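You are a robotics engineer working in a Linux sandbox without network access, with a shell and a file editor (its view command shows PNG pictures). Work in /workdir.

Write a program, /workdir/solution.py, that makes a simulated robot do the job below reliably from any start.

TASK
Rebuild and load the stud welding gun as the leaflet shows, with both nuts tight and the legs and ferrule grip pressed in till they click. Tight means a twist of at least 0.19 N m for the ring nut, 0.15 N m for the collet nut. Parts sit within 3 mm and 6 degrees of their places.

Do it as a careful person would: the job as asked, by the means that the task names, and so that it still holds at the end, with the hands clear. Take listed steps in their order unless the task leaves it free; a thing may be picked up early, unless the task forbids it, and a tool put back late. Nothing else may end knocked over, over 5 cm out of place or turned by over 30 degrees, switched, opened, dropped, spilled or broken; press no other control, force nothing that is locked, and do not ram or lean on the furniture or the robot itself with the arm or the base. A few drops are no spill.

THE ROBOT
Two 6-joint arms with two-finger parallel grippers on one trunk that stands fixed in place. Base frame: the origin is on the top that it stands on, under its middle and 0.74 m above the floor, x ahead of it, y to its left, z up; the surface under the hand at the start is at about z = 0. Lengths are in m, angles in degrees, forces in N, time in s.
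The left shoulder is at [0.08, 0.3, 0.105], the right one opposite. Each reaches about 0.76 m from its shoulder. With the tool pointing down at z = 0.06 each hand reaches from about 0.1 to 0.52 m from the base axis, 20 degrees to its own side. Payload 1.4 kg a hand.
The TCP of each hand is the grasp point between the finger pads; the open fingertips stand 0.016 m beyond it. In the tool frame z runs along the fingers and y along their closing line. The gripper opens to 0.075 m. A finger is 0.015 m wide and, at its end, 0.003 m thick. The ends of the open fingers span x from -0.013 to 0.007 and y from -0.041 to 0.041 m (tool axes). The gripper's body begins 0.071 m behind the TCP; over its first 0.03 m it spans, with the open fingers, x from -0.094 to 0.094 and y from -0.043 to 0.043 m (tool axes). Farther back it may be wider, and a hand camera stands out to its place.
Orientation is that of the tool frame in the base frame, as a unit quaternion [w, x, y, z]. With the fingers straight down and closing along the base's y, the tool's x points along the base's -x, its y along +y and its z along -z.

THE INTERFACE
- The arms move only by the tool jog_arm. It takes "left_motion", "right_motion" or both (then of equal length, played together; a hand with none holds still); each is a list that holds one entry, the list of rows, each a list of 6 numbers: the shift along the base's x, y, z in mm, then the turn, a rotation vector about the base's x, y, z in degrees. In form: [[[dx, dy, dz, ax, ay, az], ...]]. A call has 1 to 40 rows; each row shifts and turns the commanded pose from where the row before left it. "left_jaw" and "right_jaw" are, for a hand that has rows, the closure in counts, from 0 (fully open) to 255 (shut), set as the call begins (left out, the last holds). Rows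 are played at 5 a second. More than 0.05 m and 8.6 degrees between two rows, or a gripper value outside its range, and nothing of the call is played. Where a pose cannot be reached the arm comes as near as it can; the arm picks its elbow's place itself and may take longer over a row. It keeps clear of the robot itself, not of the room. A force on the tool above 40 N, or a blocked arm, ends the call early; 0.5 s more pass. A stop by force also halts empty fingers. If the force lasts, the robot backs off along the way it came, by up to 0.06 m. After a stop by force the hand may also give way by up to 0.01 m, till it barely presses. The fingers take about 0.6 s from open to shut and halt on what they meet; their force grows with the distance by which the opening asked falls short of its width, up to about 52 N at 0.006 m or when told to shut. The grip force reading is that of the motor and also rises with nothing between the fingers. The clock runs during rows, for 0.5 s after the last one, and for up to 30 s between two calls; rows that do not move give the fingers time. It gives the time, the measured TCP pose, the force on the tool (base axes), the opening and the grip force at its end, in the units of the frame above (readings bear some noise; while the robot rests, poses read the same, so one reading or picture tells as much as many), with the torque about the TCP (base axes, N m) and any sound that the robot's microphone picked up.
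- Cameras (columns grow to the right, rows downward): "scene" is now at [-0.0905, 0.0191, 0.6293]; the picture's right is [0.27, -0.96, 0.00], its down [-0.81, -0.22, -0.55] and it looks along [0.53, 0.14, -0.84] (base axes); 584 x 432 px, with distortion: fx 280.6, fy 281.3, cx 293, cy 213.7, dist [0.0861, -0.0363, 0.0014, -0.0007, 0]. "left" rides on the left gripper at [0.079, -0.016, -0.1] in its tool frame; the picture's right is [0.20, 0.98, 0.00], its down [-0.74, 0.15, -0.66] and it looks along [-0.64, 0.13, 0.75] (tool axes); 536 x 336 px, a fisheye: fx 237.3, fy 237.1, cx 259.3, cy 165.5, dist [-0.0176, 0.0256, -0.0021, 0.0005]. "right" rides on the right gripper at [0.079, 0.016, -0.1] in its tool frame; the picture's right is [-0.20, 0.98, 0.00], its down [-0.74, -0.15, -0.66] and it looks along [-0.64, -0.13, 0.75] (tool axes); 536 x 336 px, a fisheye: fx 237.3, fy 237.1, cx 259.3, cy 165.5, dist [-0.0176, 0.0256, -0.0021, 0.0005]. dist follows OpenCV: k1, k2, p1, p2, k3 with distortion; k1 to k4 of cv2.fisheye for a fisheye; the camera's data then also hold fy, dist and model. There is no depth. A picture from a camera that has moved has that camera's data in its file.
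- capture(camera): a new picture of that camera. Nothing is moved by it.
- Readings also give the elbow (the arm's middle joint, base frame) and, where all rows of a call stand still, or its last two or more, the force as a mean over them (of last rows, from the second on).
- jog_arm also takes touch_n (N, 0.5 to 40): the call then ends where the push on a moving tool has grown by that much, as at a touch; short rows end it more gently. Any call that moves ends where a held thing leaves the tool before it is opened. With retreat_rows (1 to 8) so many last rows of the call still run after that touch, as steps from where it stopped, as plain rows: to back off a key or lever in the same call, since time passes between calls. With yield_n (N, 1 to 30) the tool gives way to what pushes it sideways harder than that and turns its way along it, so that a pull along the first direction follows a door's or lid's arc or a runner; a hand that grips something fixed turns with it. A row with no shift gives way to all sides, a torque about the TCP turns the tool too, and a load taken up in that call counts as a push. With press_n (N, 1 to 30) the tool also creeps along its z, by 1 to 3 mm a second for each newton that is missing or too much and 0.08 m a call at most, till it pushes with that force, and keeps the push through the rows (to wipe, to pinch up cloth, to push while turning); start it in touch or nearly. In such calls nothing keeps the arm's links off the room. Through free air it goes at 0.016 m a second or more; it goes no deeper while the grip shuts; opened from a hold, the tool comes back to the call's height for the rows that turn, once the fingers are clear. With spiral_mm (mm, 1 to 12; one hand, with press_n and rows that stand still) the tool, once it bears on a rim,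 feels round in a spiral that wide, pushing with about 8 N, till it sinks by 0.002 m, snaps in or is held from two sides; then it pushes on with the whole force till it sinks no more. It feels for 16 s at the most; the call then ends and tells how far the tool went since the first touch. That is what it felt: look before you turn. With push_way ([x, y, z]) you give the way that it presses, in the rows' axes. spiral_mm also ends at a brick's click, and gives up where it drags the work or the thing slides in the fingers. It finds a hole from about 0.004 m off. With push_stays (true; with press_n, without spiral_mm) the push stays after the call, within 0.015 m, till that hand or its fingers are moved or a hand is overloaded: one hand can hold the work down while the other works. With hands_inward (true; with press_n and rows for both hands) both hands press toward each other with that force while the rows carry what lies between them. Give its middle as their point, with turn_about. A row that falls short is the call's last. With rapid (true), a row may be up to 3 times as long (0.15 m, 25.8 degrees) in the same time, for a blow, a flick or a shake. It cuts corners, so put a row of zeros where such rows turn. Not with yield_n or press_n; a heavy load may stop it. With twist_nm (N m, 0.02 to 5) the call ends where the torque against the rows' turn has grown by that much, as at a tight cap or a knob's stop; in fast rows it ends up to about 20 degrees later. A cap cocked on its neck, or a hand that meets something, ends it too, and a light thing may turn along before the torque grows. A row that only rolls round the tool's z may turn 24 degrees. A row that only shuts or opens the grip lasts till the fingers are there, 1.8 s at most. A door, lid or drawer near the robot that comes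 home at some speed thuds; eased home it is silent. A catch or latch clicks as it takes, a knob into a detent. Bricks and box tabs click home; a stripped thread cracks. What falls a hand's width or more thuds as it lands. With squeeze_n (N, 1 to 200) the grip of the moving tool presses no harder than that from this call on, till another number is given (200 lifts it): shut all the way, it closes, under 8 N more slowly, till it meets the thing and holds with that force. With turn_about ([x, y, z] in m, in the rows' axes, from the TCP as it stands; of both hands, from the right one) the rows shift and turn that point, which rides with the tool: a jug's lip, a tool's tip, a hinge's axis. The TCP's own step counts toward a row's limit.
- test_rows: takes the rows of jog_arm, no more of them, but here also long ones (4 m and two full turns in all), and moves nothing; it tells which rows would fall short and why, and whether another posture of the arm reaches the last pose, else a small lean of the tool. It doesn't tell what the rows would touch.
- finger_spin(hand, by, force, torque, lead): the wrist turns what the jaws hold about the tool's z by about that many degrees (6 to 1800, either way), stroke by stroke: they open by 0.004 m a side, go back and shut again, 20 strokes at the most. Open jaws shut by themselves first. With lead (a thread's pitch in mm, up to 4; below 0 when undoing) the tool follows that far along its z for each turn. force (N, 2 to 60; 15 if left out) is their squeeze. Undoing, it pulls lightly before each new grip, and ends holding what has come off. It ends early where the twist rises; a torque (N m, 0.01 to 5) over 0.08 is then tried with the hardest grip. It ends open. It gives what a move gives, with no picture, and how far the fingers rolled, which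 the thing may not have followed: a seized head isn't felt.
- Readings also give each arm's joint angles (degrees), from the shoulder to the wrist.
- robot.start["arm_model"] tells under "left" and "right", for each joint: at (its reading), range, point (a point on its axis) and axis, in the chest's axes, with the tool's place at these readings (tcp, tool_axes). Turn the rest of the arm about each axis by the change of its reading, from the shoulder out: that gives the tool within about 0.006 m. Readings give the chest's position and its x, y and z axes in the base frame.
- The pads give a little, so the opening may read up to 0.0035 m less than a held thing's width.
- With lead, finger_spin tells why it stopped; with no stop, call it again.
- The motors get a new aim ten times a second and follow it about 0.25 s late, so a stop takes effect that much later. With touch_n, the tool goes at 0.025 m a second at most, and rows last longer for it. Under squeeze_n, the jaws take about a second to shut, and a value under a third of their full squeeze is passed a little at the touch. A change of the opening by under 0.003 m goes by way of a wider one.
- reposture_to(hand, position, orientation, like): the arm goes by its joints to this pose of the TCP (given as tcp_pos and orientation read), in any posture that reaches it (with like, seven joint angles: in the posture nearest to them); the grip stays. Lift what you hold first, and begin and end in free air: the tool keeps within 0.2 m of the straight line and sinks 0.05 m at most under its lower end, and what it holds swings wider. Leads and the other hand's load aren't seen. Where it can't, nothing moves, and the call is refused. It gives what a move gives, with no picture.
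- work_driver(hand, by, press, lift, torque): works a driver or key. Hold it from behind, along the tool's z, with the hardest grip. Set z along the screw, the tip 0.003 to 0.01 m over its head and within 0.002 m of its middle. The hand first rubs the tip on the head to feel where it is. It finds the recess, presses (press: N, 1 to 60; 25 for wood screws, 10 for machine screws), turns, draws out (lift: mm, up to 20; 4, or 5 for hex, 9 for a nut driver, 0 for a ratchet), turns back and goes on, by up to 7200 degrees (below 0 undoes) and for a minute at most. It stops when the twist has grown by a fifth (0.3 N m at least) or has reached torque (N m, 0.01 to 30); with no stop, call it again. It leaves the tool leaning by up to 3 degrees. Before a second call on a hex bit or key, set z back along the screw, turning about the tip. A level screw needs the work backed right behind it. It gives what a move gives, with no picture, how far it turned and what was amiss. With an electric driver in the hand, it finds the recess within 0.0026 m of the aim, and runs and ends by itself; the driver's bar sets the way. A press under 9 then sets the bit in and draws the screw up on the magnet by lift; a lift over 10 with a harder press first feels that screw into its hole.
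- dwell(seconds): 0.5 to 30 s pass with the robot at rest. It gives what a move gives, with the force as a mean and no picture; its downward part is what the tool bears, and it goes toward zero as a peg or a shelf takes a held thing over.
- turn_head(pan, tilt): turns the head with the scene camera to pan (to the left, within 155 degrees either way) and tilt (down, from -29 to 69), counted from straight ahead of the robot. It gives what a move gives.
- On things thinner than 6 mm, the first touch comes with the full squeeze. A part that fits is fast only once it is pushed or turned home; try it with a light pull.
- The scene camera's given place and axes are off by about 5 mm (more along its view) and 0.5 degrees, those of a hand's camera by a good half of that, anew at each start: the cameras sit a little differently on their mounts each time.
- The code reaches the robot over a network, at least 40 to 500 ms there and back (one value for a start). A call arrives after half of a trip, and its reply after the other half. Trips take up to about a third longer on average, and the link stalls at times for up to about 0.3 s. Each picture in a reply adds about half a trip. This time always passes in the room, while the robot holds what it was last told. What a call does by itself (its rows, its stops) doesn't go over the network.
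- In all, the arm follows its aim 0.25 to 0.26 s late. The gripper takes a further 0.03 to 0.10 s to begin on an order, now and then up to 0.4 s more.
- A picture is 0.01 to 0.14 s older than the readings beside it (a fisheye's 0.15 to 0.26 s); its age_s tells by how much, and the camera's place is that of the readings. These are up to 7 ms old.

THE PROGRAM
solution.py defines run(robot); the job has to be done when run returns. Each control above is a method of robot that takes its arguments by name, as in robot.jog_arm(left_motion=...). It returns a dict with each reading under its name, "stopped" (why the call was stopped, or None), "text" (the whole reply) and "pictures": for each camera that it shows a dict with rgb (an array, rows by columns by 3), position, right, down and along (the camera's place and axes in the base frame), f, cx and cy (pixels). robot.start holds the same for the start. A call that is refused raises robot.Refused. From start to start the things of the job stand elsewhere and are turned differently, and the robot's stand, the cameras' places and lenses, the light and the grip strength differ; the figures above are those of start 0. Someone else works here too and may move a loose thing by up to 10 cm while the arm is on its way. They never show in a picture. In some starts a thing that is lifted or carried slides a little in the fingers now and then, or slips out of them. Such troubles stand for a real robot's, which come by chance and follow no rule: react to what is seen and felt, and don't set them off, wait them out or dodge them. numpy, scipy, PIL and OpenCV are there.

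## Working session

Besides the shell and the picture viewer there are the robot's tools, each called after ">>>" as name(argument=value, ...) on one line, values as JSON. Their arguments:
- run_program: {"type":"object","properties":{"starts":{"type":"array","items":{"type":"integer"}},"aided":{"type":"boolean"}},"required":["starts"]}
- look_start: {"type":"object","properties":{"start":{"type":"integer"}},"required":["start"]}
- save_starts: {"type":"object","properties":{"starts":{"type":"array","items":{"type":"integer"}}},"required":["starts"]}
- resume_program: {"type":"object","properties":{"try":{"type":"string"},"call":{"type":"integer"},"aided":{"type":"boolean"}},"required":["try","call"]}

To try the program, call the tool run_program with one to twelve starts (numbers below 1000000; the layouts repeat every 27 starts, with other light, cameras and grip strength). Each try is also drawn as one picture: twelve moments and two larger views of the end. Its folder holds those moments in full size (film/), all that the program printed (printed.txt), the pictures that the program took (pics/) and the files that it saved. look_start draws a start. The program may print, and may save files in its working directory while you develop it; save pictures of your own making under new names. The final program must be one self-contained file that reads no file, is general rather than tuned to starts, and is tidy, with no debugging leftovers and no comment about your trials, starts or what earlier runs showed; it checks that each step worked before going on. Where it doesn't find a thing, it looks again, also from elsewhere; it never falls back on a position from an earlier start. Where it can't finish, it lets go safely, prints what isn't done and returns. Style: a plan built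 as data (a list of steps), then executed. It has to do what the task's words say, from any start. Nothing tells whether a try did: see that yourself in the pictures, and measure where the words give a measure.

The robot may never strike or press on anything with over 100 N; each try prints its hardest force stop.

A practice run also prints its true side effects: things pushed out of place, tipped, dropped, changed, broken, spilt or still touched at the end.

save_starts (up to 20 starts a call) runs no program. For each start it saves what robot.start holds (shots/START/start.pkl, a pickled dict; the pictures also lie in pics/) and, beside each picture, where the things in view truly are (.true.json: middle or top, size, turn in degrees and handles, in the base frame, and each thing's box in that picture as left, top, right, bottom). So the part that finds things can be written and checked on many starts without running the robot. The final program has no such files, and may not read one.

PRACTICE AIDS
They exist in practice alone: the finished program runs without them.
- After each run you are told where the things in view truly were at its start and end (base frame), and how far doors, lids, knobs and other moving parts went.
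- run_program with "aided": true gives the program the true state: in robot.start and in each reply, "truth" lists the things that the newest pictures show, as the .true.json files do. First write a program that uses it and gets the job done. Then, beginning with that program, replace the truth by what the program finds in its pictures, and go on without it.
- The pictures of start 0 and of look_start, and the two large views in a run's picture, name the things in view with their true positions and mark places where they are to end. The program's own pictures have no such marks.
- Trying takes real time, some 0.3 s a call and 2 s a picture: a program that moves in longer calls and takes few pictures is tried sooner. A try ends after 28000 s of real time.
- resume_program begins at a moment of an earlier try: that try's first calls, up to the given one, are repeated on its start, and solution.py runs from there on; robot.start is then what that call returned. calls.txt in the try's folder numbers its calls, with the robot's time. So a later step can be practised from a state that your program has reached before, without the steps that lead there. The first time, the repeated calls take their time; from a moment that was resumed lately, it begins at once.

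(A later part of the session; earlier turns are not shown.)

View /workdir/tmp/b.png

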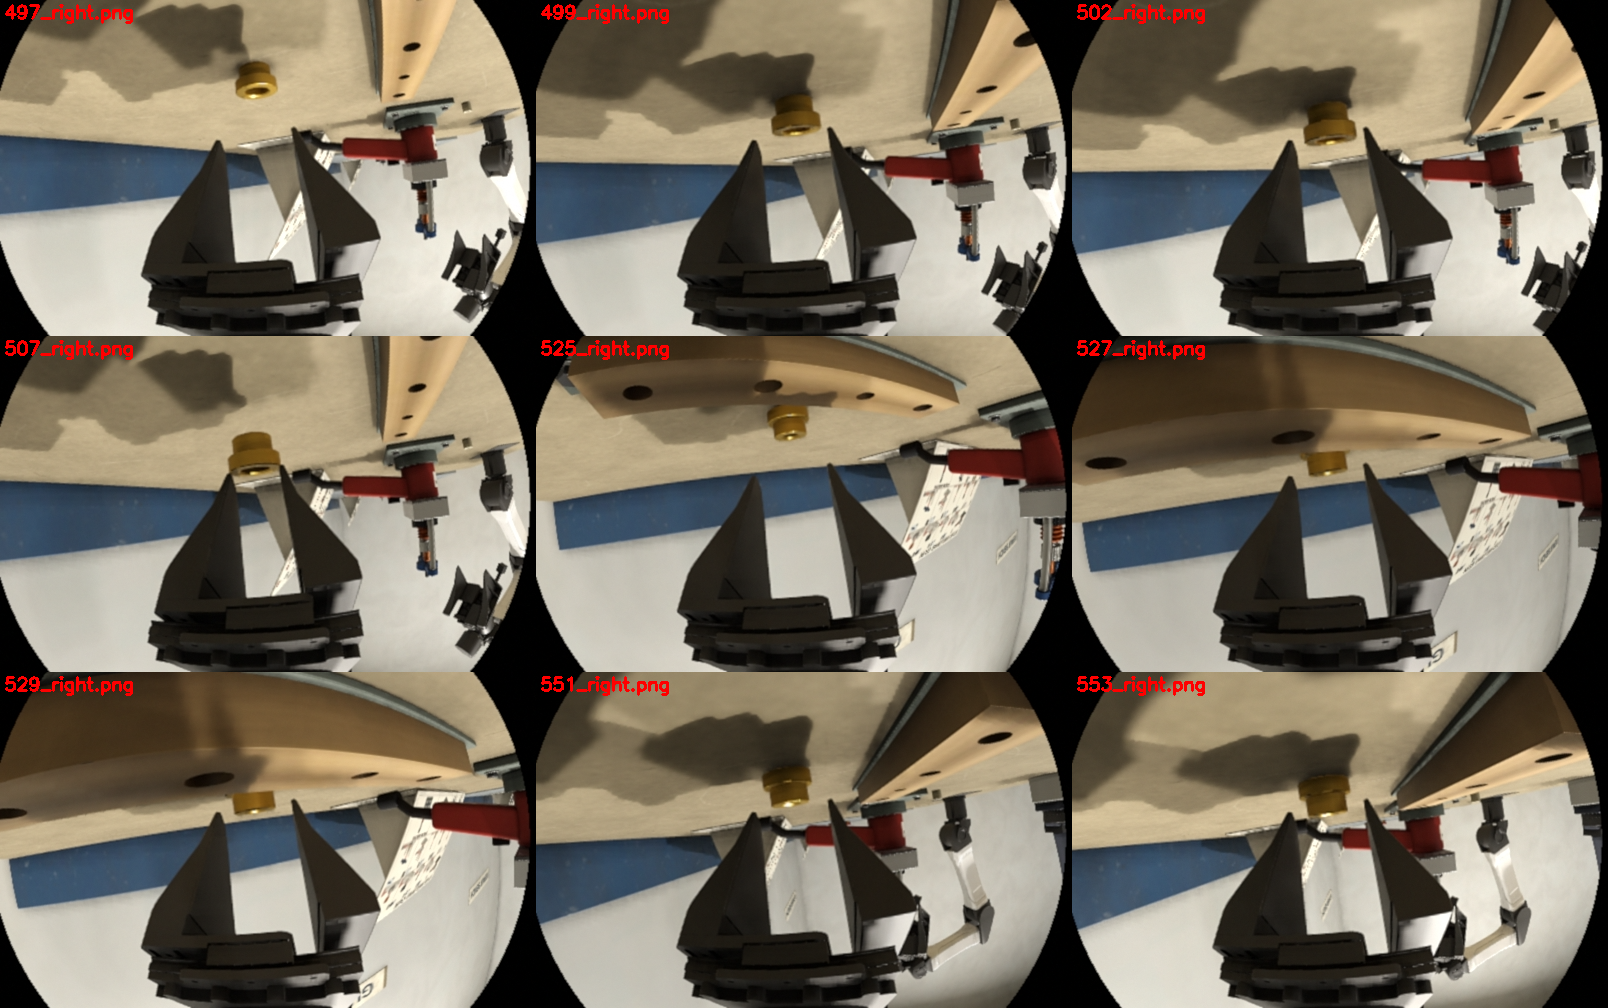

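View /workdir/tmp/a.png

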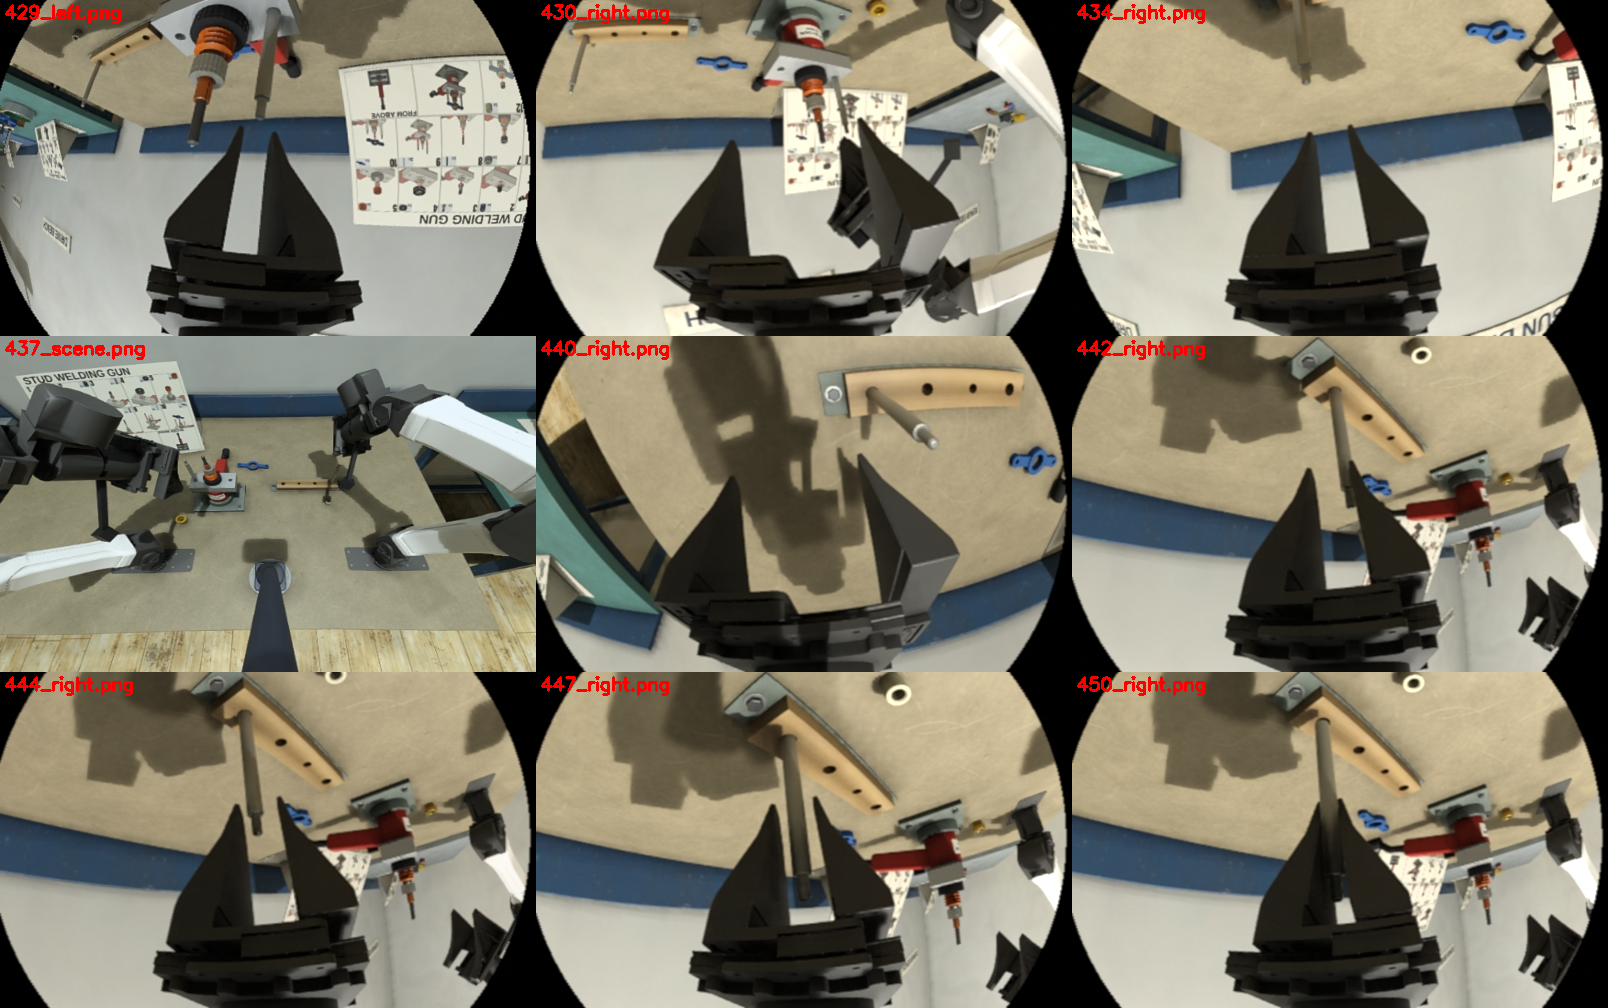

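```bash
cd /workdir && cp -r src tmp/src_v10 && cp tmp/sol_dev.py solution.py && sed -n 1,232p src/search.py
```

```text
from fixtures import *

# ---------------------------------------------------------------- finding the loose parts

LIKELY = 0.72
STEPPED = ("gun piston", "ferrule grip")


def on_table(view, pixels, height=0.0):
    """The points at this height over the table that the pixels show, and how many mm a pixel spans there."""
    camera = view.camera.pose
    rays = view.picture.ray(pixels) @ camera[:3, :3].T
    far = (camera[2, 3] - height) / np.maximum(-rays[..., 2:], 1e-3)
    return camera[:3, 3] + far * rays, far[..., 0] / view.picture.f[0]


def patches(view, tint, free):
    """The patches of a tint (their pixels) that have bare table around them and belong to no known thing."""
    picture = view.picture
    mask = np.uint8((picture.evidence(tint) > 0.5) & (free > 0.5))
    _, labels, stats, centres = cv2.connectedComponentsWithStats(cv2.dilate(mask, np.ones((3, 3))))
    points, scales = on_table(view, centres)
    near = (np.hypot(points[:, 0] - 60, np.abs(points[:, 1]) - 300) < 680) & (points[:, 0] > -80)
    near &= view.world.wall.distance(points) > 15
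    inner, found = cv2.erode(free, np.ones((5, 5))), []
    for label in np.flatnonzero(near & picture.shows(centres) & (scales < 4.3) & (stats[:, 4] > 15))[:80]:
        own = np.uint8(labels == label)
        ring = (cv2.dilate(own, np.ones((9, 9))) - cv2.dilate(own, np.ones((5, 5)))) * free
        bare = (ring * picture.evidence(BENCH)).sum() / (ring.sum() + 1)
        if label and bare > 0.5 and (own * mask * inner).sum() > max(3, 0.35 * (own * mask).sum()):
            found.append(np.argwhere(own * mask)[:, ::-1])
    return found


def covered_share(view, part, fit, patch):
    """How much of the patch the fitted part accounts for."""
    shifts = np.array([(0, 0), (1.5, 0), (-1.5, 0), (0, 1.5), (0, -1.5)])
    rays = view.picture.ray(patch[::1 + len(patch) // 200, None] + shifts).reshape(-1, 3)
    return hidden(3000 * rays, [(part.shape, fit.pose)]).reshape(-1, 5).any(1).mean()


def likeness(part, fit):
    """How well a fit on the table compares with the usual look of the part, which counts 1."""
    return (fit.trust + fit.contrast) / part.kind.clarity


def guesses(view, part, patch):
    """Poses of the part that might explain a patch, each with its doubt."""
    kind, radius = part.kind, part.radius
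    middle, scale = on_table(view, patch.mean(0), kind.width / 2)
    if not 0.25 * radius < (np.ptp(patch, axis=0) + 1).max() * scale < 3 * radius + 6 * scale:
        return
    off, lifted = 3 + 1.5 * scale + radius / 12, part.fallen * np.array([0, 0, 3, 4, 4, 0])
    for share in [0.5] if kind.tint is not SILVER or kind.height < kind.width else [0.15, 0.5, 0.9]:
        foot = on_table(view, patch.mean(0), share * kind.height)[0] * [1, 1, 0]
        for yaw in np.arange(0, kind.period or 1, 45):
            doubt = spread(upright(off, 15 * bool(kind.period)) + lifted)
            yield pose(foot, rot_z(yaw)), doubt
            if part.fallen and part.name in STEPPED:
                yield pose(foot, rot_z(yaw)) @ part.flip, doubt
    if part.fallen and kind.period != 180:
        slender = kind.height > 3 * kind.width
        along = np.linalg.svd(on_table(view, patch, kind.width / 2)[0] - middle, full_matrices=False)[2][0]
        doubt = [2 + radius / 15, 1 + 1.5 * scale + 2 * (not slender), off + radius / 6, 5 if slender else 15, 9, 0]
        for yaw in bearing(along) + np.arange(0, 360, 180 if slender else 45):
            yield pose(middle, rot_z(yaw) @ rot_y(90)) @ pose(-part.middle), spread(doubt, pose(part.middle))


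def sightings(view, part, patch):
    """The fits of the part to this patch, and what each is worth."""
    camera, scale = view.camera.pose, on_table(view, patch.mean(0))[1]
    for T, doubt in guesses(view, part, patch):
        covers = view.in_front(apply(T, part.middle), part.radius + 20, part)
        fit = view.fit(part.shape, inv(camera) @ T, doubt, covers, part.kind.tint)
        if fit is not None:
            worth = likeness(part, fit) * covered_share(view, part, fit, patch) * min(1, 0.3 + fit.outline.share)
            T = camera @ fit.pose
            missed = sum(norm(place - T[:3, 3]) < 15 for place in part.missed)
            lift = apply(T, part.feet(T))[:, 2].min()
            yield worth - 0.15 * missed * (scale > 1.3) - max(-lift - 2, (lift - 3) / 3, 0) / 30, part, fit, patch


def spot(view, parts, free):
    """Looks in a view for these parts; each patch goes to the part that explains it best.

    Returns the places of the sightings that are too weak to go by."""
    found = [sighting for tint in {part.kind.tint for part in parts} for patch in patches(view, tint, free)
             for part in parts if part.kind.tint is tint for sighting in sightings(view, part, patch)]
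    taken, hints = [], {}
    for worth, part, fit, patch in sorted(found, key=lambda sighting: -sighting[0]):
        if worth < 0.45 or part.found or any(covered_share(view, *other, patch) > 0.3 for other in taken):
            continue
        if worth < LIKELY - 0.04 * part.fallen * min(view.world.setbacks, 4):
            hints.setdefault(part, apply(view.camera.pose @ fit.pose, part.middle))
            continue
        taken.append((part, fit))
        part.put(view.camera.pose @ fit.pose, FIXED)
        part.unsettle(20, 10)
        if part.fallen:
            part.faith = 0.0
            part.loosen([0, 0, 3 + part.radius / 8, 9, 9, 0], pose(part.middle, part.pose[:3, :3].T))
        view.world.belief.fuse(view.camera, part, *fit.outline.equations(fit.pose, 0.8)[:2])
    return list(hints.values())


def reconsider(view, part, fit):
    """Turns a square part that stands about its axis, where that fits better than fit."""
    changes = [pose(R=rot_z(turn)) for turn in (30, -30) if part.kind.period == 90 and not part.lying]
    options = [(view.find(part, spread(upright(0.5, 10)), change), change) for change in changes]
    options = [option for option in options if option[0]]
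    other, change = max(options, key=lambda option: option[0].merit, default=(fit, None))
    if other.merit < fit.merit + 0.03:
        return fit
    part.reframe(change)
    part.loosen(upright(0.5, 10))
    return other


def own_edges(view, part, fit, rival):
    """How much those edges of a fit speak for it that its rival does not have."""
    (pixels, normals), (others, across) = (each.outline.project(each.pose) for each in (fit, rival))
    apart = pixels[:, None] - others
    shared = ((np.linalg.norm(apart, axis=2) < 2.2) & (np.abs((apart * across).sum(2)) < 1.3)
              & (np.abs(normals @ across.T) > 0.7))
    return (fit.outline.match(pixels, normals, 0.8)[1] - 0.45) @ ~shared.any(1)


def open_top(view, part, fit, rival):
    """How much the top of a fit looks like a hole rather than an even face, where the view is close and steep."""
    picture, top, eye = view.picture, part.high[2] * UP, inv(fit.pose)[:3, 3]
    points = apply(fit.pose, top + [rot_z(turn) @ (far, 0, 0) for turn in range(0, 360, 30) for far in (1, 2, 3)])
    plain = picture.shows(picture.project(points)) & ~hidden(points, view.in_front(None, 0, part))
    if not 0.35 < unit(eye - top)[2] < 0.92 or norm(eye - top) > 1.45 * picture.f[0] or not plain.all():
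        return 0.0
    return np.clip(15 * (np.ptp(picture.sample(picture.project(points)[:, None], picture.tints)[..., 0]) - 0.5), -5, 5)


TELLTALES = {"stud collet": open_top,
             **dict.fromkeys((*STEPPED, "ring nut", "collet nut", "first gun leg", "second gun leg"), own_edges)}


def turned_over(view, part):
    """Weighs which end of a fallen part is which; takes it in, and tells, if they are the other way round."""
    telltale, doubt = TELLTALES.get(part.name), [0.5, 0.5, 2.5, 0, 0, 0]
    fits = [view.find(part), view.find(part, spread(doubt), part.flip)] if part.fallen and telltale else [None]
    if all(fits):
        part.faith += telltale(view, part, *fits) - telltale(view, part, *reversed(fits))
    if part.faith > -3:
        return False
    part.faith = -part.faith
    part.reframe(part.flip)
    part.loosen(doubt)
    view.measure(part, play=False)
    return True


def outdone(view, part, fit):
    """Tells whether a part fits much better in another posture."""
    rivals = [(worth, other) for patch in patches(view, part.kind.tint, view.uncovered(part))
              if covered_share(view, part, fit, patch) > 0.2 for worth, _, other, _ in sightings(view, part, patch)]
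    return any(worth > max(likeness(part, fit) + 0.12, LIKELY)
               and norm(apply(other.pose, part.middle) - apply(fit.pose, part.middle)) < 50 for worth, other in rivals)


def recheck(view, part):
    """Measures a loose part again, or gives it up where the view shows plainly that it is not there."""
    fit = view.find(part)
    if fit is None or fit.outline.share < 0.6 or norm(fit.pose[:3, 3]) / view.picture.f[0] > 2.2:
        return
    if part.fallen and outdone(view, part, fit):
        part.lose()
    elif fit.trust + max(fit.contrast, 0) > part.kind.faintest:
        fit = reconsider(view, part, fit)
        view.world.belief.fuse(view.camera, part, fit.weights, fit.values)
        turned_over(view, part)
    elif fit.outline.share > 0.85:
        part.dismiss()


def take_stock(view):
    """Brings the loose parts up to date with a view, and learns where the missing ones can hardly be."""
    world = view.world
    for part in world.parts.values():
        if part.loose:
            recheck(view, part)
    missing = [part for part in world.parts.values() if not part.found]
    if missing:
        free = view.uncovered()
        hints = spot(view, missing, free)
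        pixels, shown = view.shows(WORK_AREA + 8 * UP)
        shown &= view.picture.sample(pixels[:, None], cv2.erode(free, np.ones((9, 9))))[:, 0] > 0.5
        world.chance *= 1 - shown * np.interp(on_table(view, pixels)[1], (1.5, 3, 4.3), (0.9, 0.75, 0))
        for hint in hints:
            world.chance += 20 * world.chance.mean() * around(hint, 30)


def around(point, reach):
    """Weights for the work area that fall off with the distance from a point."""
    return np.exp(-((WORK_AREA - point)[:, :2] ** 2).sum(1) / reach ** 2)


def look_at(world, target, arms, eyes):
    """Has one of the arms look at a point, from a place away from the earlier eyes."""
    options = []
    for arm in arms:
        with suppress(Trouble):
            tools, costs = viewpoints(world, arm, target, (-5, 10, 25, 40), (210, 260, 330, 420))
            for eye in eyes:
                costs += 25 * np.exp(-2 * ((unit(tools[:, :3, 3] - target) - unit(eye - target)) ** 2).sum(1))
            options.append((arm, tools, costs + np.linalg.norm(tools[:, :3, 3] - target, axis=1) / 40))
    if not options:
        raise Trouble("no hand can look there")
    arm, tools, costs = min(options, key=lambda option: option[2].min())
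    travel_to_best(world, arm, tools, costs, True)
    eyes.append(arm.pose[:3, 3])
    return world.look(arm.side)


def calibrate(world, arm):
    """Learns where the hand truly is from two views of the gun."""
    eyes = []
    for _ in range(2):
        take_stock(look_at(world, apply(world.gun.pose, 60 * UP), [arm], eyes))


def expect(world, centre, reach):
    """Takes the missing parts to be most likely within reach of the centre."""
    gaps = np.min([body.distance(WORK_AREA + 8 * UP) for body in world.fixtures], 0)
    world.chance = (gaps > 6) * (0.02 + around(centre, reach))


def search(world, parts, looks):
```

>>> run_program(starts=[412,420], aided=true)

```text
start 412: the program ran to its end; ended at 964 s after 508 calls; force stops 0; side effects: none; picture: runs/057_start412/film.png
truly, at the start (base frame, m): plunge spring middle [0.454, 0.294, 0.011], turned 123.0 degrees; gun piston middle [0.366, 0.306, 0.029], turned -150.0 degrees; dust bellows middle [0.35, 0.233, 0.011], turned 58.0 degrees; stud collet middle [0.295, -0.112, 0.019], turned -29.0 degrees; long weld stud middle [0.38, -0.145, 0.029], turned -90.0 degrees; foot plate middle [0.192, 0.204, 0.006], turned -143.0 degrees; ceramic ferrule middle [0.234, 0.077, 0.008], turned 138.0 degrees; ring nut middle [0.238, -0.033, 0.008], turned 55.0 degrees; collet nut middle [0.242, 0.355, 0.008], turned 104.0 degrees; gun leg middle [0.38, -0.195, 0.063], turned -90.0 degrees; gun leg middle [0.38, -0.245, 0.063], turned -90.0 degrees; ferrule grip middle [0.489, -0.18, 0.01], turned 116.0 degrees; leaflet middle [0.623, 0.329, 0.133], turned -96.0 degrees
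truly, at the end (base frame, m): gun piston middle [0.33, 0.1, 0.141], turned 178.0 degrees; dust bellows middle [0.33, 0.1, 0.142], turned 49.0 degrees; stud collet middle [0.33, 0.1, 0.173], turned 28.0 degrees; foot plate middle [0.33, 0.1, 0.2], turned -90.0 degrees; ceramic ferrule middle [0.33, 0.1, 0.214], turned 162.0 degrees; ring nut middle [0.33, 0.1, 0.123], turned 63.0 degrees; collet nut middle [0.33, 0.1, 0.166], turned -28.0 degrees; gun leg middle [0.33, 0.146, 0.149], turned -64.0 degrees; gun leg middle [0.33, 0.054, 0.149], turned -70.0 degrees; ferrule grip middle [0.33, 0.1, 0.205], turned 125.0 degrees
 |survey t0 c15 |spring t53 d=112.2 |piston t98 d=111.1 |nut t139
  !! c73 i26 has moved @ fetch [182 -13   8] t0 true (186,-18 z0-16 t0 y53) d=118.5 |nut t209 1078 0.59 |bellows t341 d=130.6 seat [-1.9 -0.2 -0.3 -0.8  0.6] |collet t385 d=154.3 |nut t427 d=160.7 |nut t475 1090 0.52 |stud t609 d=172.8 |leg t650 SLID [-4  0 -1  0 -3  0] 114:114/104 d=88.8c |leg t715 d=89.3c |plate t764 [! 407 stopped in row 12 (left hand): the held thing left the tool thud]
  !! c407 i123 the left arm was stopped @ travel [289 184 214] t5 true (324,180 z-2-31 t11 y-121) d=194.6 |grip t866 205:205 d=194.9c |ferrule t915 SLID [ 2  0 -1  2 12 -4] d=209.2
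The gun is rebuilt and loaded.
real 746 s cpu 141 s

start 420: the program ran to its end; ended at 1096 s after 527 calls; force stops 0; side effects: none; picture: runs/057_start420/film.png
truly, at the start (base frame, m): plunge spring middle [0.372, 0.219, 0.011], turned 147.0 degrees; dust bellows middle [0.153, 0.509, 0.011], turned -17.0 degrees; stud collet middle [0.258, 0.001, 0.019], turned 27.0 degrees; long weld stud middle [0.33, -0.095, 0.029], turned -90.0 degrees; foot plate middle [0.43, 0.054, 0.006], turned -96.0 degrees; ceramic ferrule middle [0.255, -0.178, 0.008], turned 121.0 degrees; ring nut middle [0.306, 0.377, 0.008], turned -177.0 degrees; collet nut middle [0.299, 0.561, 0.008], turned 63.0 degrees; gun leg middle [0.33, -0.145, 0.063], turned -90.0 degrees; gun leg middle [0.33, -0.195, 0.063], turned -90.0 degrees; ferrule grip middle [0.191, 0.251, 0.01], turned -69.0 degrees; leaflet middle [0.566, 0.453, 0.133], turned -78.0 degrees
truly, at the end (base frame, m): gun piston middle [0.28, 0.15, 0.141], turned 179.0 degrees; dust bellows middle [0.28, 0.15, 0.142], turned -175.0 degrees; stud collet middle [0.28, 0.15, 0.173], turned 28.0 degrees; long weld stud middle [0.28, 0.151, 0.198], turned -70.0 degrees; foot plate middle [0.28, 0.15, 0.2], turned -90.0 degrees; ceramic ferrule middle [0.279, 0.15, 0.214], turned 142.0 degrees; ring nut middle [0.28, 0.15, 0.123], turned 83.0 degrees; collet nut middle [0.28, 0.15, 0.166], turned 3.0 degrees; gun leg middle [0.28, 0.196, 0.149], turned -50.0 degrees; gun leg middle [0.28, 0.104, 0.149], turned -55.0 degrees; ferrule grip middle [0.28, 0.15, 0.205], turned -178.0 degrees; leaflet middle [0.566, 0.453, 0.133], turned -78.0 degrees
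 |survey t0 c16 |spring t54
  !! c19 i9 has moved @ fetch [362 223  11] t0 true (372,219 z0-22 t0 y147) d=114.6 |piston t119 d=110.6 seat [-0.8 -0.1 -1.7 -0.5  0.8] |nut t167 d=118.6 |nut t230 1086 0.51 |bellows t370 d=130.3 |collet t434 d=153.2 |nut t480 d=160.8 |nut t533 1094 0.48 |stud t693 d=172.3 |leg t743 d=87.4c |leg t805 114:115/101 d=91.6
  !! c414 i120 did not click @ do [282 107 150] t0 true (280,196 z90-208 t0 y-50) (280,104 z91-209 t0 y-54) d=88.8c |plate t911 d=195.1 |grip t968 d=194.5c |ferrule t1028 d=208.1
The gun is rebuilt and loaded.
real 777 s cpu 130 s
```

```bash
cd /workdir && python3 build.py && md5sum solution.py && cat src/things.py && sed -n 282,306p src/search.py && grep -n "IN_RACK" src/*.py
```

```text
06060ca5ee0d7bf08e6dc56127a56e82  solution.py
from belief import *

# ---------------------------------------------------------------- the things of the job

BLUE = Tint((-2.2, -0.2), (-0.33, 0.52), (0.14, 0.14))
ORANGE = Tint((-2.4, -0.1), (0.52, -0.5), (0.16, 0.2))
YELLOW = Tint((-1.8, 0.1), (0.13, -0.6), (0.08, 0.17))
RED = Tint((-1.6, -0.2), (0.9, 0.02), (0.2, 0.12))
BLACK = Tint((-2.6, -0.7), (-0.06, 0.15), (0.04, 0.07))
SILVER = Tint((-1.3, 0.5), (-0.06, 0.12), (0.035, 0.05))
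CREAM = Tint((0.14, 0.5), (-0.03, 0.04), (0.03, 0.04))
PAPER = Tint((-0.5, 0.5), (-0.05, 0.1), (0.02, 0.025))
WOOD = Tint((-1.0, 0.15), (0.08, -0.1), (0.025, 0.035))

BLOCK_TOP, BOSS_TOP, LEG_SPAN = 113.7, 124.9, 46.0
BORE = [(11.1 * x, 11.1 * y, BOSS_TOP) for x, y in ((1, 1), (-1, 1), (-1, -1), (1, -1))]

GUN = [box((-29, 29), (-60, 60), (89, BLOCK_TOP)),
       tube(0, 18.5, BLOCK_TOP, BOSS_TOP),
       Mark(*[("ring", (0, y, BLOCK_TOP), 5.2) for y in (-LEG_SPAN, LEG_SPAN)],
            *[("line", BORE[i], BORE[i - 1]) for i in range(4)]),
       box((-54.8, 54.8), (-75, 75), (0, 7.9)),
       tube(0, 39.3, 7.9, 28.1),
       tube(0, 30.75, 28.1, 89, rims=[1]),
       *[tube(0, 5.7, 7.9, 11.5, (x, y), rims=[2], sides=[]) for x in (-41, 41) for y in (-61, 61)],
       Hull([(x, y, z) for y in (-15, 15) for x, z in ((20, 46.5), (20, 75.8), (137, 26.6), (137, 57.2))],
            [(0, 2), (1, 3), (2, 3), (4, 6), (5, 7), (6, 7), (3, 7), (2, 6)]),
       box((30, 66), (-8, 8), (66, 84), []),
       box((137, 166), (-8, 8), (32, 50), []),
       Hull([(x, y, z) for y in (-8, 8) for x, z in ((158, 32), (166, 47), (190, 7), (198, 25))], []),
       box((188, 231), (-13, 13), (0, 27), [])]

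RACK = [box((-18, 18), (-120, 70), (3.3, 18.6)),
        box((-18, 18), (-139, 89), (0, 3.3), [(1, 3), (5, 7), (1, 5), (3, 7)]),
        Mark(("ring", (0, 50, 18.6), 6))]

LEAFLET = [Hull([(x, y, z) for x in (-210.5, 210.5) for y, z in ((-95, 4), (55, 264.7), (-92, 0), (59, 262))],
                [(0, 4), (1, 5), (0, 1), (4, 5)]),
           box((-210.5, 210.5), (-92, 97), (0, 3), []),
           Hull([(x, y, z) for x in (-150, 150) for y, z in ((-90, 0), (97, 0), (58, 258))], [])]

BACK_WALL = [box((0, 300), (-2000, 2000), (-800, 1500), [])]
MAST = [tube(0, 49, 0, 52), tube(0, 38, 52, 100),
        Hull([(x + dx, y, z) for x, z in ((0, 100), (-170, 480)) for dx in (-22, 22) for y in (-22, 22)])]
ARM_FOOT = [box((-38, 38), (-102, 102), (0, 5))]

SPRING = [tube(7.2, 8.6, 0.9, 20.9, rims=[1, 2, 3])]
PISTON = [box((-9.6, 9.6), (-9.6, 9.6), (0.4, 12.8)),
          Lathe([(0, 12.8), (8.85, 12.8), (8.85, 41), (8.85, 57.6), (6.55, 57.6), (6.55, 42), (0, 42)],
                rims=[1, 2, 3, 4])]
RING_NUT = [cap(9.65, 19.2, 23.55, 15.5)]
BELLOWS = [Lathe([(9.6, 0.9), (12.3, 0.9), (15.3, 2.4), (15.3, 18.1), (12.3, 20), (9.6, 20)], rims=[0, 2, 3, 5])]
COLLET = [tube(4.0, 5.7, 0.7, 37, rims=[1, 2, 3])]
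COLLET_NUT = [cap(6.3, 9.7, 13.2, 15.6)]
STUD = [tube(0, 3.6, 0.8, 48)]
LEG = [Lathe([(0, 1), (4.9, 1), (4.9, 103.6), (2.95, 103.6), (2.95, 116), (0, 116)], rims=[1, 2, 4])]
FOOT_PLATE = [tube(12.2, 19.9, 0.7, 10.1),
              *[tube(3.5, 8.9, 0.7, 8.2, (x, 0)) for x in (-LEG_SPAN, LEG_SPAN)],
              *[box(x, (-7.5, 7.5), (0.7, 8), [(0, 4), (1, 5), (2, 6), (3, 7)]) for x in ((-41, -17), (17, 41))]]
GRIP = [Lathe([(5.6, 0.6), (11.75, 0.6), (11.75, 11), (15.2, 11), (15.2, 19.3), (9, 19.3), (9, 10.8), (5.6, 10.8)],
              rims=[0, 1, 3, 4, 5, 7])]
FERRULE = [tube(4.4, 8.45, 0.6, 15.4)]


def finger_shape(sign, width, carrier):
    def corners(*points):
        return [(x, sign * (y + width / 2), z) for x, y, z in points]

    middle = (7.5, 0, -12.6), (7.5, 6.5, -12.6), (-16.5, 0, 1.9), (-16.5, 6.5, 1.9)
    heel = (-42.8, 0, -38.1), (-42.8, 12.5, -38.1)
    solids = [Hull(corners((7.5, 0, 15.6), (7.5, 1.5, 15.6), (-4.5, 0, 15.6), (-4.5, 1.5, 15.6), *middle),
                   [(1, 5), (2, 6), (0, 2)]),
              Hull(corners(*middle, (11.7, 0, -51.6), (11.7, 20.9, -57.9), *heel), [(1, 5), (2, 6)]),
              Hull(corners((11.7, 3, -57.9), (11.7, 20.9, -57.9), (11.7, 4, -64), (11.7, 20.9, -64), *heel,
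                           (-60, 0, -64.6), (-60, 20.9, -64.6), (-20, 3, -64.6), (-20, 20.9, -64.6)),
                   [(1, 3)] if carrier else [(1, 3), (2, 3), (3, 9)])]
    if carrier:
        solids.append(Hull(corners(*[(x, y, z) for x in (-25, 11.7) for y in (-32, 20.9) for z in (-68.6, -65.3)]),
                           [(5, 7), (6, 7), (2, 6)]))
    return solids


def hand_shape(side, width):
    sign = 1 if side == "left" else -1
    return [*finger_shape(sign, width, True), *finger_shape(-sign, width, False),
            box((-94, 8), (-43, 43), (-130, -69), [])]


# Balls (x, y, z, radius) that enclose each link, in the link's frame.
LINK_BALLS = ([(0, 0, -75, 42), (0, 0, -35, 42), (20, 0, 0, 52)],
              [(0, 0, 60, 42), (0, 0, 110, 38), (0, 0, 160, 40), (0, 0, 210, 48), (0, 0, 264, 60)],
              [(15, 0, 55, 56), (75, 0, 60, 46), (130, 0, 60, 38), (185, 0, 60, 38), (245, 0, 60, 50)],
              [(10, 0, -35, 44), (40, 0, -72, 42)],
              [(0, 0, 0, 38)],
              [(0, 0, -38, 35)])


def body_balls(side):
    """Balls that enclose the gripper's body and its camera, in the tool frame."""
    y = -16 if side == "left" else 16
    return np.array([*[(x, edge, -77, 14) for x in (-80, -56, -30, -5) for edge in (-30, 30)],
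                     (-44, 0, -98, 37), (-79, 0, -86, 20), (-8, 0, -78, 17),
                     (0, y, -132, 15), (25, y, -125, 15), (52, y, -118, 14), (81, y, -106, 22)])


def finger_balls(width):
    """Balls that fill both fingers, and small ones along their outer edges, in the tool frame."""
    balls = [(x, 9, -61, 11) for x in (-85, -66)]
    for z, count in ((-57, 3), (-41, 4), (-27, 4), (-15, 4), (-5, 4), (3, 4), (9, 4), (14.2, 4)):
        half = 0.75 + 0.125 * (15.6 - z)
        for x in np.linspace(-4.5 - 0.72 * (15.6 - z) + half, 7.5 - 0.1 * min(z + 12, 0) - half, count):
            balls.append((x, half, z, half * 1.1 + 0.3))
    for edge in ([(7.5, 6.5, -12.6), (11.7, 20.9, -57.9)], [(-16.5, 6.5, 1.9), (-42.8, 12.5, -38.1)]):
        balls += [(*point, 0.3) for point in np.linspace(*edge, 8)]
    balls = np.array(balls) + (0, width / 2, 0, 0)
    return np.vstack([balls, balls * (1, -1, 1, 1)])
    """Finds the fixtures, the hands' true places and the loose parts."""

    def __str__(self):
        return "looking the bench over"

    def do(self, world):
        for arm in world.arms.values():
            if world.setbacks:
                park(world, arm, 50 * (world.setbacks % 2))
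            else:
                arm.must_follow(paced(arm.side, [arm.joints, np.array([arm.joints[0], *TUCKED])]))
        for pan in 15, 40, -15, -40:
            world.rig.call("turn_head", pan=pan, tilt=58 - 3 * world.setbacks)
            view = world.look("scene")
            if find_fixtures(world, view):
                break
        else:
            raise Trouble("the gun, the rack or the leaflet is not in sight")
        expect(world, world.gun.position, 400)
        take_stock(view)
        world.rig.call("turn_head", pan=0, tilt=60)
        for arm in world.arms.values():
            calibrate(world, arm)
            park(world, arm)
        search(world, world.parts.values(), 10)
src/fitting.py:69:        return [in_gun, (world.rack, [pose(IN_RACK[self.name])])] if self.name in IN_RACK else [in_gun]
src/fitting.py:73:        afresh = world.setbacks > 0 and world.setbacks % 2 == 0 and part.name not in IN_RACK
src/fixtures.py:95:        for name, hole in IN_RACK.items():
src/fixtures.py:97:        options.append((sum(fit.trust for fit in (view.find(world.parts[name]) for name in IN_RACK) if fit), T))
src/fixtures.py:100:        for body in (rack, *(world.parts[name] for name in IN_RACK)):
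src/grasps.py:125:    standing = [pose(spot, rot_z(yaw)) for spot in spots for yaw in yaws if part.name not in IN_RACK]
src/world.py:40:IN_RACK = {"long weld stud": (0, 0, 4), "first gun leg": (0, -50, 4), "second gun leg": (0, -100, 4)}
```

```bash
cd /workdir && cat src/belief.py | sed -n 55,159p; cat src/world.py; cat tmp/sol_inj.py
```

```text
        F[slot] = rows
        self.covariance = F @ self.covariance @ F.T
        self.covariance[slot, slot] += noise


class Frame:
    """An uncertain pose that rides on a parent frame, or stands on the table."""

    def __init__(self, belief, T, sigma, parent=None):
        self.belief, self.local, self.parent = belief, T, parent
        self.slot = belief.add(sigma)
        belief.frames.append(self)

    @property
    def pose(self):
        return self.local if self.parent is None else self.parent.pose @ self.local

    @property
    def position(self):
        return self.pose[:3, 3]

    def own_rows(self):
        return np.eye(len(self.belief.covariance))[self.slot]

    def jacobian(self):
        if self.parent is None:
            return self.own_rows()
        return self.own_rows() + adjoint(inv(self.local)) @ self.parent.jacobian()

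    def correct(self, error):
        self.local = self.local @ twist(error[self.slot])

    def put(self, T, sigma, parent=None):
        """Forgets all that was known and starts from T in the parent."""
        self.local, self.parent = T, parent
        self.belief.rewrite(self.slot, 0, spread(sigma))

    def ride(self, parent):
        """Stays where it is, but from now on moves with this parent."""
        self.local, rows = self.belief.relative(parent, self)
        self.parent = parent
        self.belief.rewrite(self.slot, rows, 0)

    def reframe(self, T):
        """Takes in that it lies at T in its own former frame."""
        self.local = self.local @ T
        self.belief.rewrite(self.slot, adjoint(inv(T)) @ self.own_rows(), 0)

    def loosen(self, sigma, about=None):
        self.belief.covariance[self.slot, self.slot] += spread(sigma, about)

    def tie(self, other, T, sigma, about=None):
        """Takes in that this frame lies at T in the other, within sigma along the axes of about."""
        weights = np.diag(1 / np.array(sigma, float)) @ adjoint(np.eye(4) if about is None else inv(about))
        error = untwist(inv(self.belief.relative(other, self)[0]) @ T)
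        self.belief.fuse(other, self, weights, weights @ error)


class Wrist(Frame):
    """Where a hand truly is: the read joints plus their offsets and sag, a shift, and a drifting rest."""

    DRIFT = np.array([0.8, 0.8, 0.8, 0.25, 0.25, 0.25])
    PLAY = 3.5 * DRIFT
    OFFSETS = np.array([1.0, 0.8, 0.8, 2.6, 2.2, 2.6, 11, 9, 4])

    def __init__(self, belief, side):
        super().__init__(belief, np.eye(4), self.DRIFT)
        self.side, self.joints, self.sag, self.offsets = side, None, None, np.zeros(9)
        self.offset_slot = belief.add(self.OFFSETS)

    def forget(self, share):
        """Doubts what has been learnt of the offsets by a share of their first doubt."""
        self.belief.covariance[self.offset_slot, self.offset_slot] += spread(share * self.OFFSETS)

    def bent(self, q):
        return q + self.offsets[:6] + sag(self.side, q)

    def true(self, q):
        return pose(self.offsets[6:]) @ forward(self.side, self.bent(q)) @ self.local

    def joints_for(self, T):
        """What the joints have to read for the hand to be truly at T."""
        q = inverse(self.side, pose(-self.offsets[6:]) @ T @ inv(self.local)) - self.offsets[:6]
        return q - sag(self.side, q - sag(self.side, q))

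    @property
    def pose(self):
        return pose(self.offsets[6:]) @ forward(self.side, self.joints + self.offsets[:6] + self.sag) @ self.local

    def jacobian(self):
        J, back = self.own_rows(), self.pose[:3, :3].T
        rates = np.hstack([joint_rates(self.side, self.joints + self.offsets[:6]), np.eye(6, 3)])
        J[:, self.offset_slot] = np.kron(np.eye(2), back) @ rates
        return J

    def correct(self, error):
        super().correct(error)
        self.offsets = self.offsets + error[self.offset_slot]

    def move(self, joints):
        if self.joints is not None and norm(joints - self.joints) > 0.15:
            kept = np.exp(-0.01 - norm(joints - self.joints) / 120)
            self.local = twist(kept * untwist(self.local))
            self.belief.rewrite(self.slot, kept * self.own_rows(), spread(self.DRIFT) * (1 - kept ** 2))
        self.joints, self.sag = joints, sag(self.side, joints)
from space import *

# ---------------------------------------------------------------- the bench and what stands on it


@dataclass
class Kind:
    """A kind of part. On the table its edges and tint usually add up to clarity.

    It is held across width, with the fingertips at one of tips over its foot."""
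    shape: list
    tint: Tint
    clarity: float
    height: float
    width: float
    tips: tuple
    squeeze: float = 45
    period: float = 0

    @property
    def faintest(self):
        """The least that edges and tint add up to, as in the shade of a hand."""
        return 0.8 * self.clarity - 0.46


KINDS = {
    "plunge spring": Kind(SPRING, BLUE, 1.4, 22, 17.3, (12, 15.5), 25),
    "gun piston": Kind(PISTON, SILVER, 1.0, 58, 17.6, (36,), period=90),
    "ring nut": Kind(RING_NUT, BLACK, 1.35, 16, 47, (3,)),
    "dust bellows": Kind(BELLOWS, ORANGE, 1.5, 21, 29.5, (5,), 25),
    "stud collet": Kind(COLLET, ORANGE, 1.6, 38, 11.4, (21,), 35),
    "collet nut": Kind(COLLET_NUT, SILVER, 1.3, 16, 26, (3,)),
    "long weld stud": Kind(STUD, SILVER, 1.0, 50, 7.2, (26,)),
    "first gun leg": Kind(LEG, SILVER, 1.0, 118, 9.6, (36, 62, 84)),
    "second gun leg": Kind(LEG, SILVER, 1.0, 118, 9.6, (36, 62, 84)),
    "foot plate": Kind(FOOT_PLATE, BLUE, 1.5, 11, 39.3, (1.8,), period=180),
    "ferrule grip": Kind(GRIP, YELLOW, 1.4, 20, 30, (13,)),
    "ceramic ferrule": Kind(FERRULE, CREAM, 1.05, 16, 16.6, (7.5,), 20),
}
IN_RACK = {"long weld stud": (0, 0, 4), "first gun leg": (0, -50, 4), "second gun leg": (0, -100, 4)}


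class Part(Body):
    """A part to be fitted. Once it has fallen, faith sums up what speaks for its ends being as believed."""

    def __init__(self, belief, name):
        self.kind = KINDS[name]
        super().__init__(belief, name, self.kind.shape)
        self.seat, self.missed, self.fallen, self.faith = None, [], False, 0.0
        self.flip = turned(np.eye(4), (180, 0, 0), self.middle)

    @property
    def loose(self):
        return self.found and self.parent is None

    @property
    def lying(self):
        return 45 < lean(self.pose) < 135

    @property
    def tint(self):
        """Grey parts show their tint only against the table."""
        return self.kind.tint if self.parent is None or norm(self.kind.tint.hue) > 0.3 else None

    def seat_at(self, T, gun):
        self.seat = T
        self.put(T, FIXED, gun)

    def unsettle(self, mm, degrees):
        """Allows for its lying elsewhere on the table."""
        self.loosen(upright(mm, degrees * bool(self.kind.period or self.lying)), pose(self.middle, self.pose[:3, :3].T))

    def feet(self, T):
        """The points of the part that are lowest at T, toward each of four sides."""
        points = edge_points(self.shape, inv(T)[:3, 3], 1.5)[0]
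        return points[(apply(T, points) @ [(0.1, -0.1, 0, 0), (0, 0, 0.1, -0.1), (1, 1, 1, 1)]).argmin(0)]

    def ground(self):
        """Takes in that those feet of a fallen part that are next to the table rest on it."""
        for foot in sorted(self.feet(self.pose), key=lambda foot: apply(self.pose, foot)[2]):
            gap, up = apply(self.pose, foot)[2] - 0.3, self.pose[2, :3]
            if gap < 3:
                self.belief.fuse(None, self, np.array([[*up, *np.cross(foot, up) * RAD]]) / 0.4, np.array([-gap / 0.4]))

    def strayed(self, T):
        change = untwist(inv(T) @ self.pose)
        return norm(change[:3]) > 14 or norm(change[3:]) > 14

    def lose(self):
        """Keeps only where the part was last known to be."""
        self.put(self.pose, FIXED)
        self.found, self.seat = False, None

    def dismiss(self):
        """Gives up the sighting of a loose part, and trusts another one there less."""
        if self.loose:
            self.missed.append(self.position)
            self.lose()

    def sway(self):
        """Allows for the play that a fitted part has."""
        self.put(self.seat, [0.7, 0.7, 0.3, 0.8, 0.8, 1], self.parent)


class World:
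    def __init__(self, robot):
        self.belief = Belief()
        self.rig = Rig(robot, self.belief)
        self.arms = self.rig.arms
        pictures = {name: Picture(data) for name, data in robot.start["pictures"].items()}
        self.head = Frame(self.belief, pictures["scene"].given, FIXED)
        self.cameras = {"scene": Frame(self.belief, np.eye(4), [4, 4, 6, 0.45, 0.45, 0.45], self.head)}
        for side, arm in self.arms.items():
            mount = inv(read_pose(robot.start, side)) @ pictures[side].given
            self.cameras[side] = Frame(self.belief, mount, [2, 2, 3.5, 0.3, 0.3, 0.3], arm.wrist)
        self.gun, self.rack, self.leaflet, self.wall = (
            Body(self.belief, *entry) for entry in
            (("gun body", GUN), ("rack", RACK), ("leaflet", LEAFLET), ("wall", BACK_WALL)))
        self.parts = {name: Part(self.belief, name) for name in KINDS}
        own = [Body(self.belief, "mast", MAST, np.eye(4))]
        own[0].berth, self.leaflet.berth = 9, -5
        own += [Body(self.belief, "arm foot", ARM_FOOT, pose(SHOULDER[side] * [1, 1, 0])) for side in SIDES]
        self.fixtures = [self.gun, self.rack, self.leaflet, self.wall, *own]
        self.bodies = [*self.fixtures, *self.parts.values()]
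        self.setbacks, self.tried = 0, []
        self.table_colours, self.chance = {}, np.ones(len(WORK_AREA))
        self.first_views = {name: View(self, name, picture) for name, picture in pictures.items()}
        for side in SIDES:
            self.first_views[side].measure_fingers()

    def other(self, arm):
        return self.arms[SIDES[arm.side == "left"]]

    def look(self, camera):
        """Takes a picture and finds the camera's true place from the fixtures that it shows."""
        picture = self.rig.picture(camera)
        if camera == "scene" and norm(rotvec(inv(self.head.pose) @ picture.given)) > 1:
            self.head.put(picture.given, [1, 1, 1, 0.3, 0.3, 0.3])
        view = View(self, camera, picture)
        if camera in SIDES:
            view.measure_fingers()
        for fixture in sorted((self.gun, self.rack), key=lambda body: norm(body.position - view.camera.position)):
            view.measure(fixture)
        return view
import sys
sys.path[:0]=['/workdir/tmp']
import sol_dev
from sol_dev import *
import search
TODO=set();RNG=[None]
_must=Arm.must_follow
def must(s,path,**o):
    if s.load is not None and s.load.name in TODO and len(path)>8 and sys._getframe(1).f_code.co_name=='travel':
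        TODO.discard(s.load.name);s.follow(path[:RNG[0].integers(2,int(len(path)*.85))]);s.open_to(s.load.kind.width+12);s.grip(20);raise Trouble('DROP')
    return _must(s,path,**o)
Arm.must_follow=must
_over=search.turned_over
def over_(view,part):
    r=_over(view,part)
    if r: print(' FLIP %.0f t%d'%(part.faith,lean(part.pose)),end='')
    return r
search.turned_over=fitting.turned_over=over_
_sd=handling.set_down
def sd(world,arm,places):
    p=arm.load;_sd(world,arm,places);print(' DOWN t%d'%lean(p.pose),'' if p.found else 'lost',end='')
fitting.set_down=sd
_do=fitting.Fitting.do
def do(s,world):
    _do(s,world)
    if world.parts[s.name].fallen: print(' END',brief(s.name),end='')
fitting.Fitting.do=do
def run(robot):
    RNG[0]=rng=np.random.default_rng(int(abs(robot.start['left_tcp_pos'][1])*1e5+abs(robot.start['right_tcp_pos'][0])*1e4))
    TODO.update(CHOICE(rng))
    last=max(i for i,s in enumerate(plan.PLAN) if getattr(s,'name','') in TODO and isinstance(s,fitting.Fitting));del plan.PLAN[last+1:]
    sol_dev.run(robot)
CHOICE=lambda rng:['ring nut','stud collet','collet nut']
```

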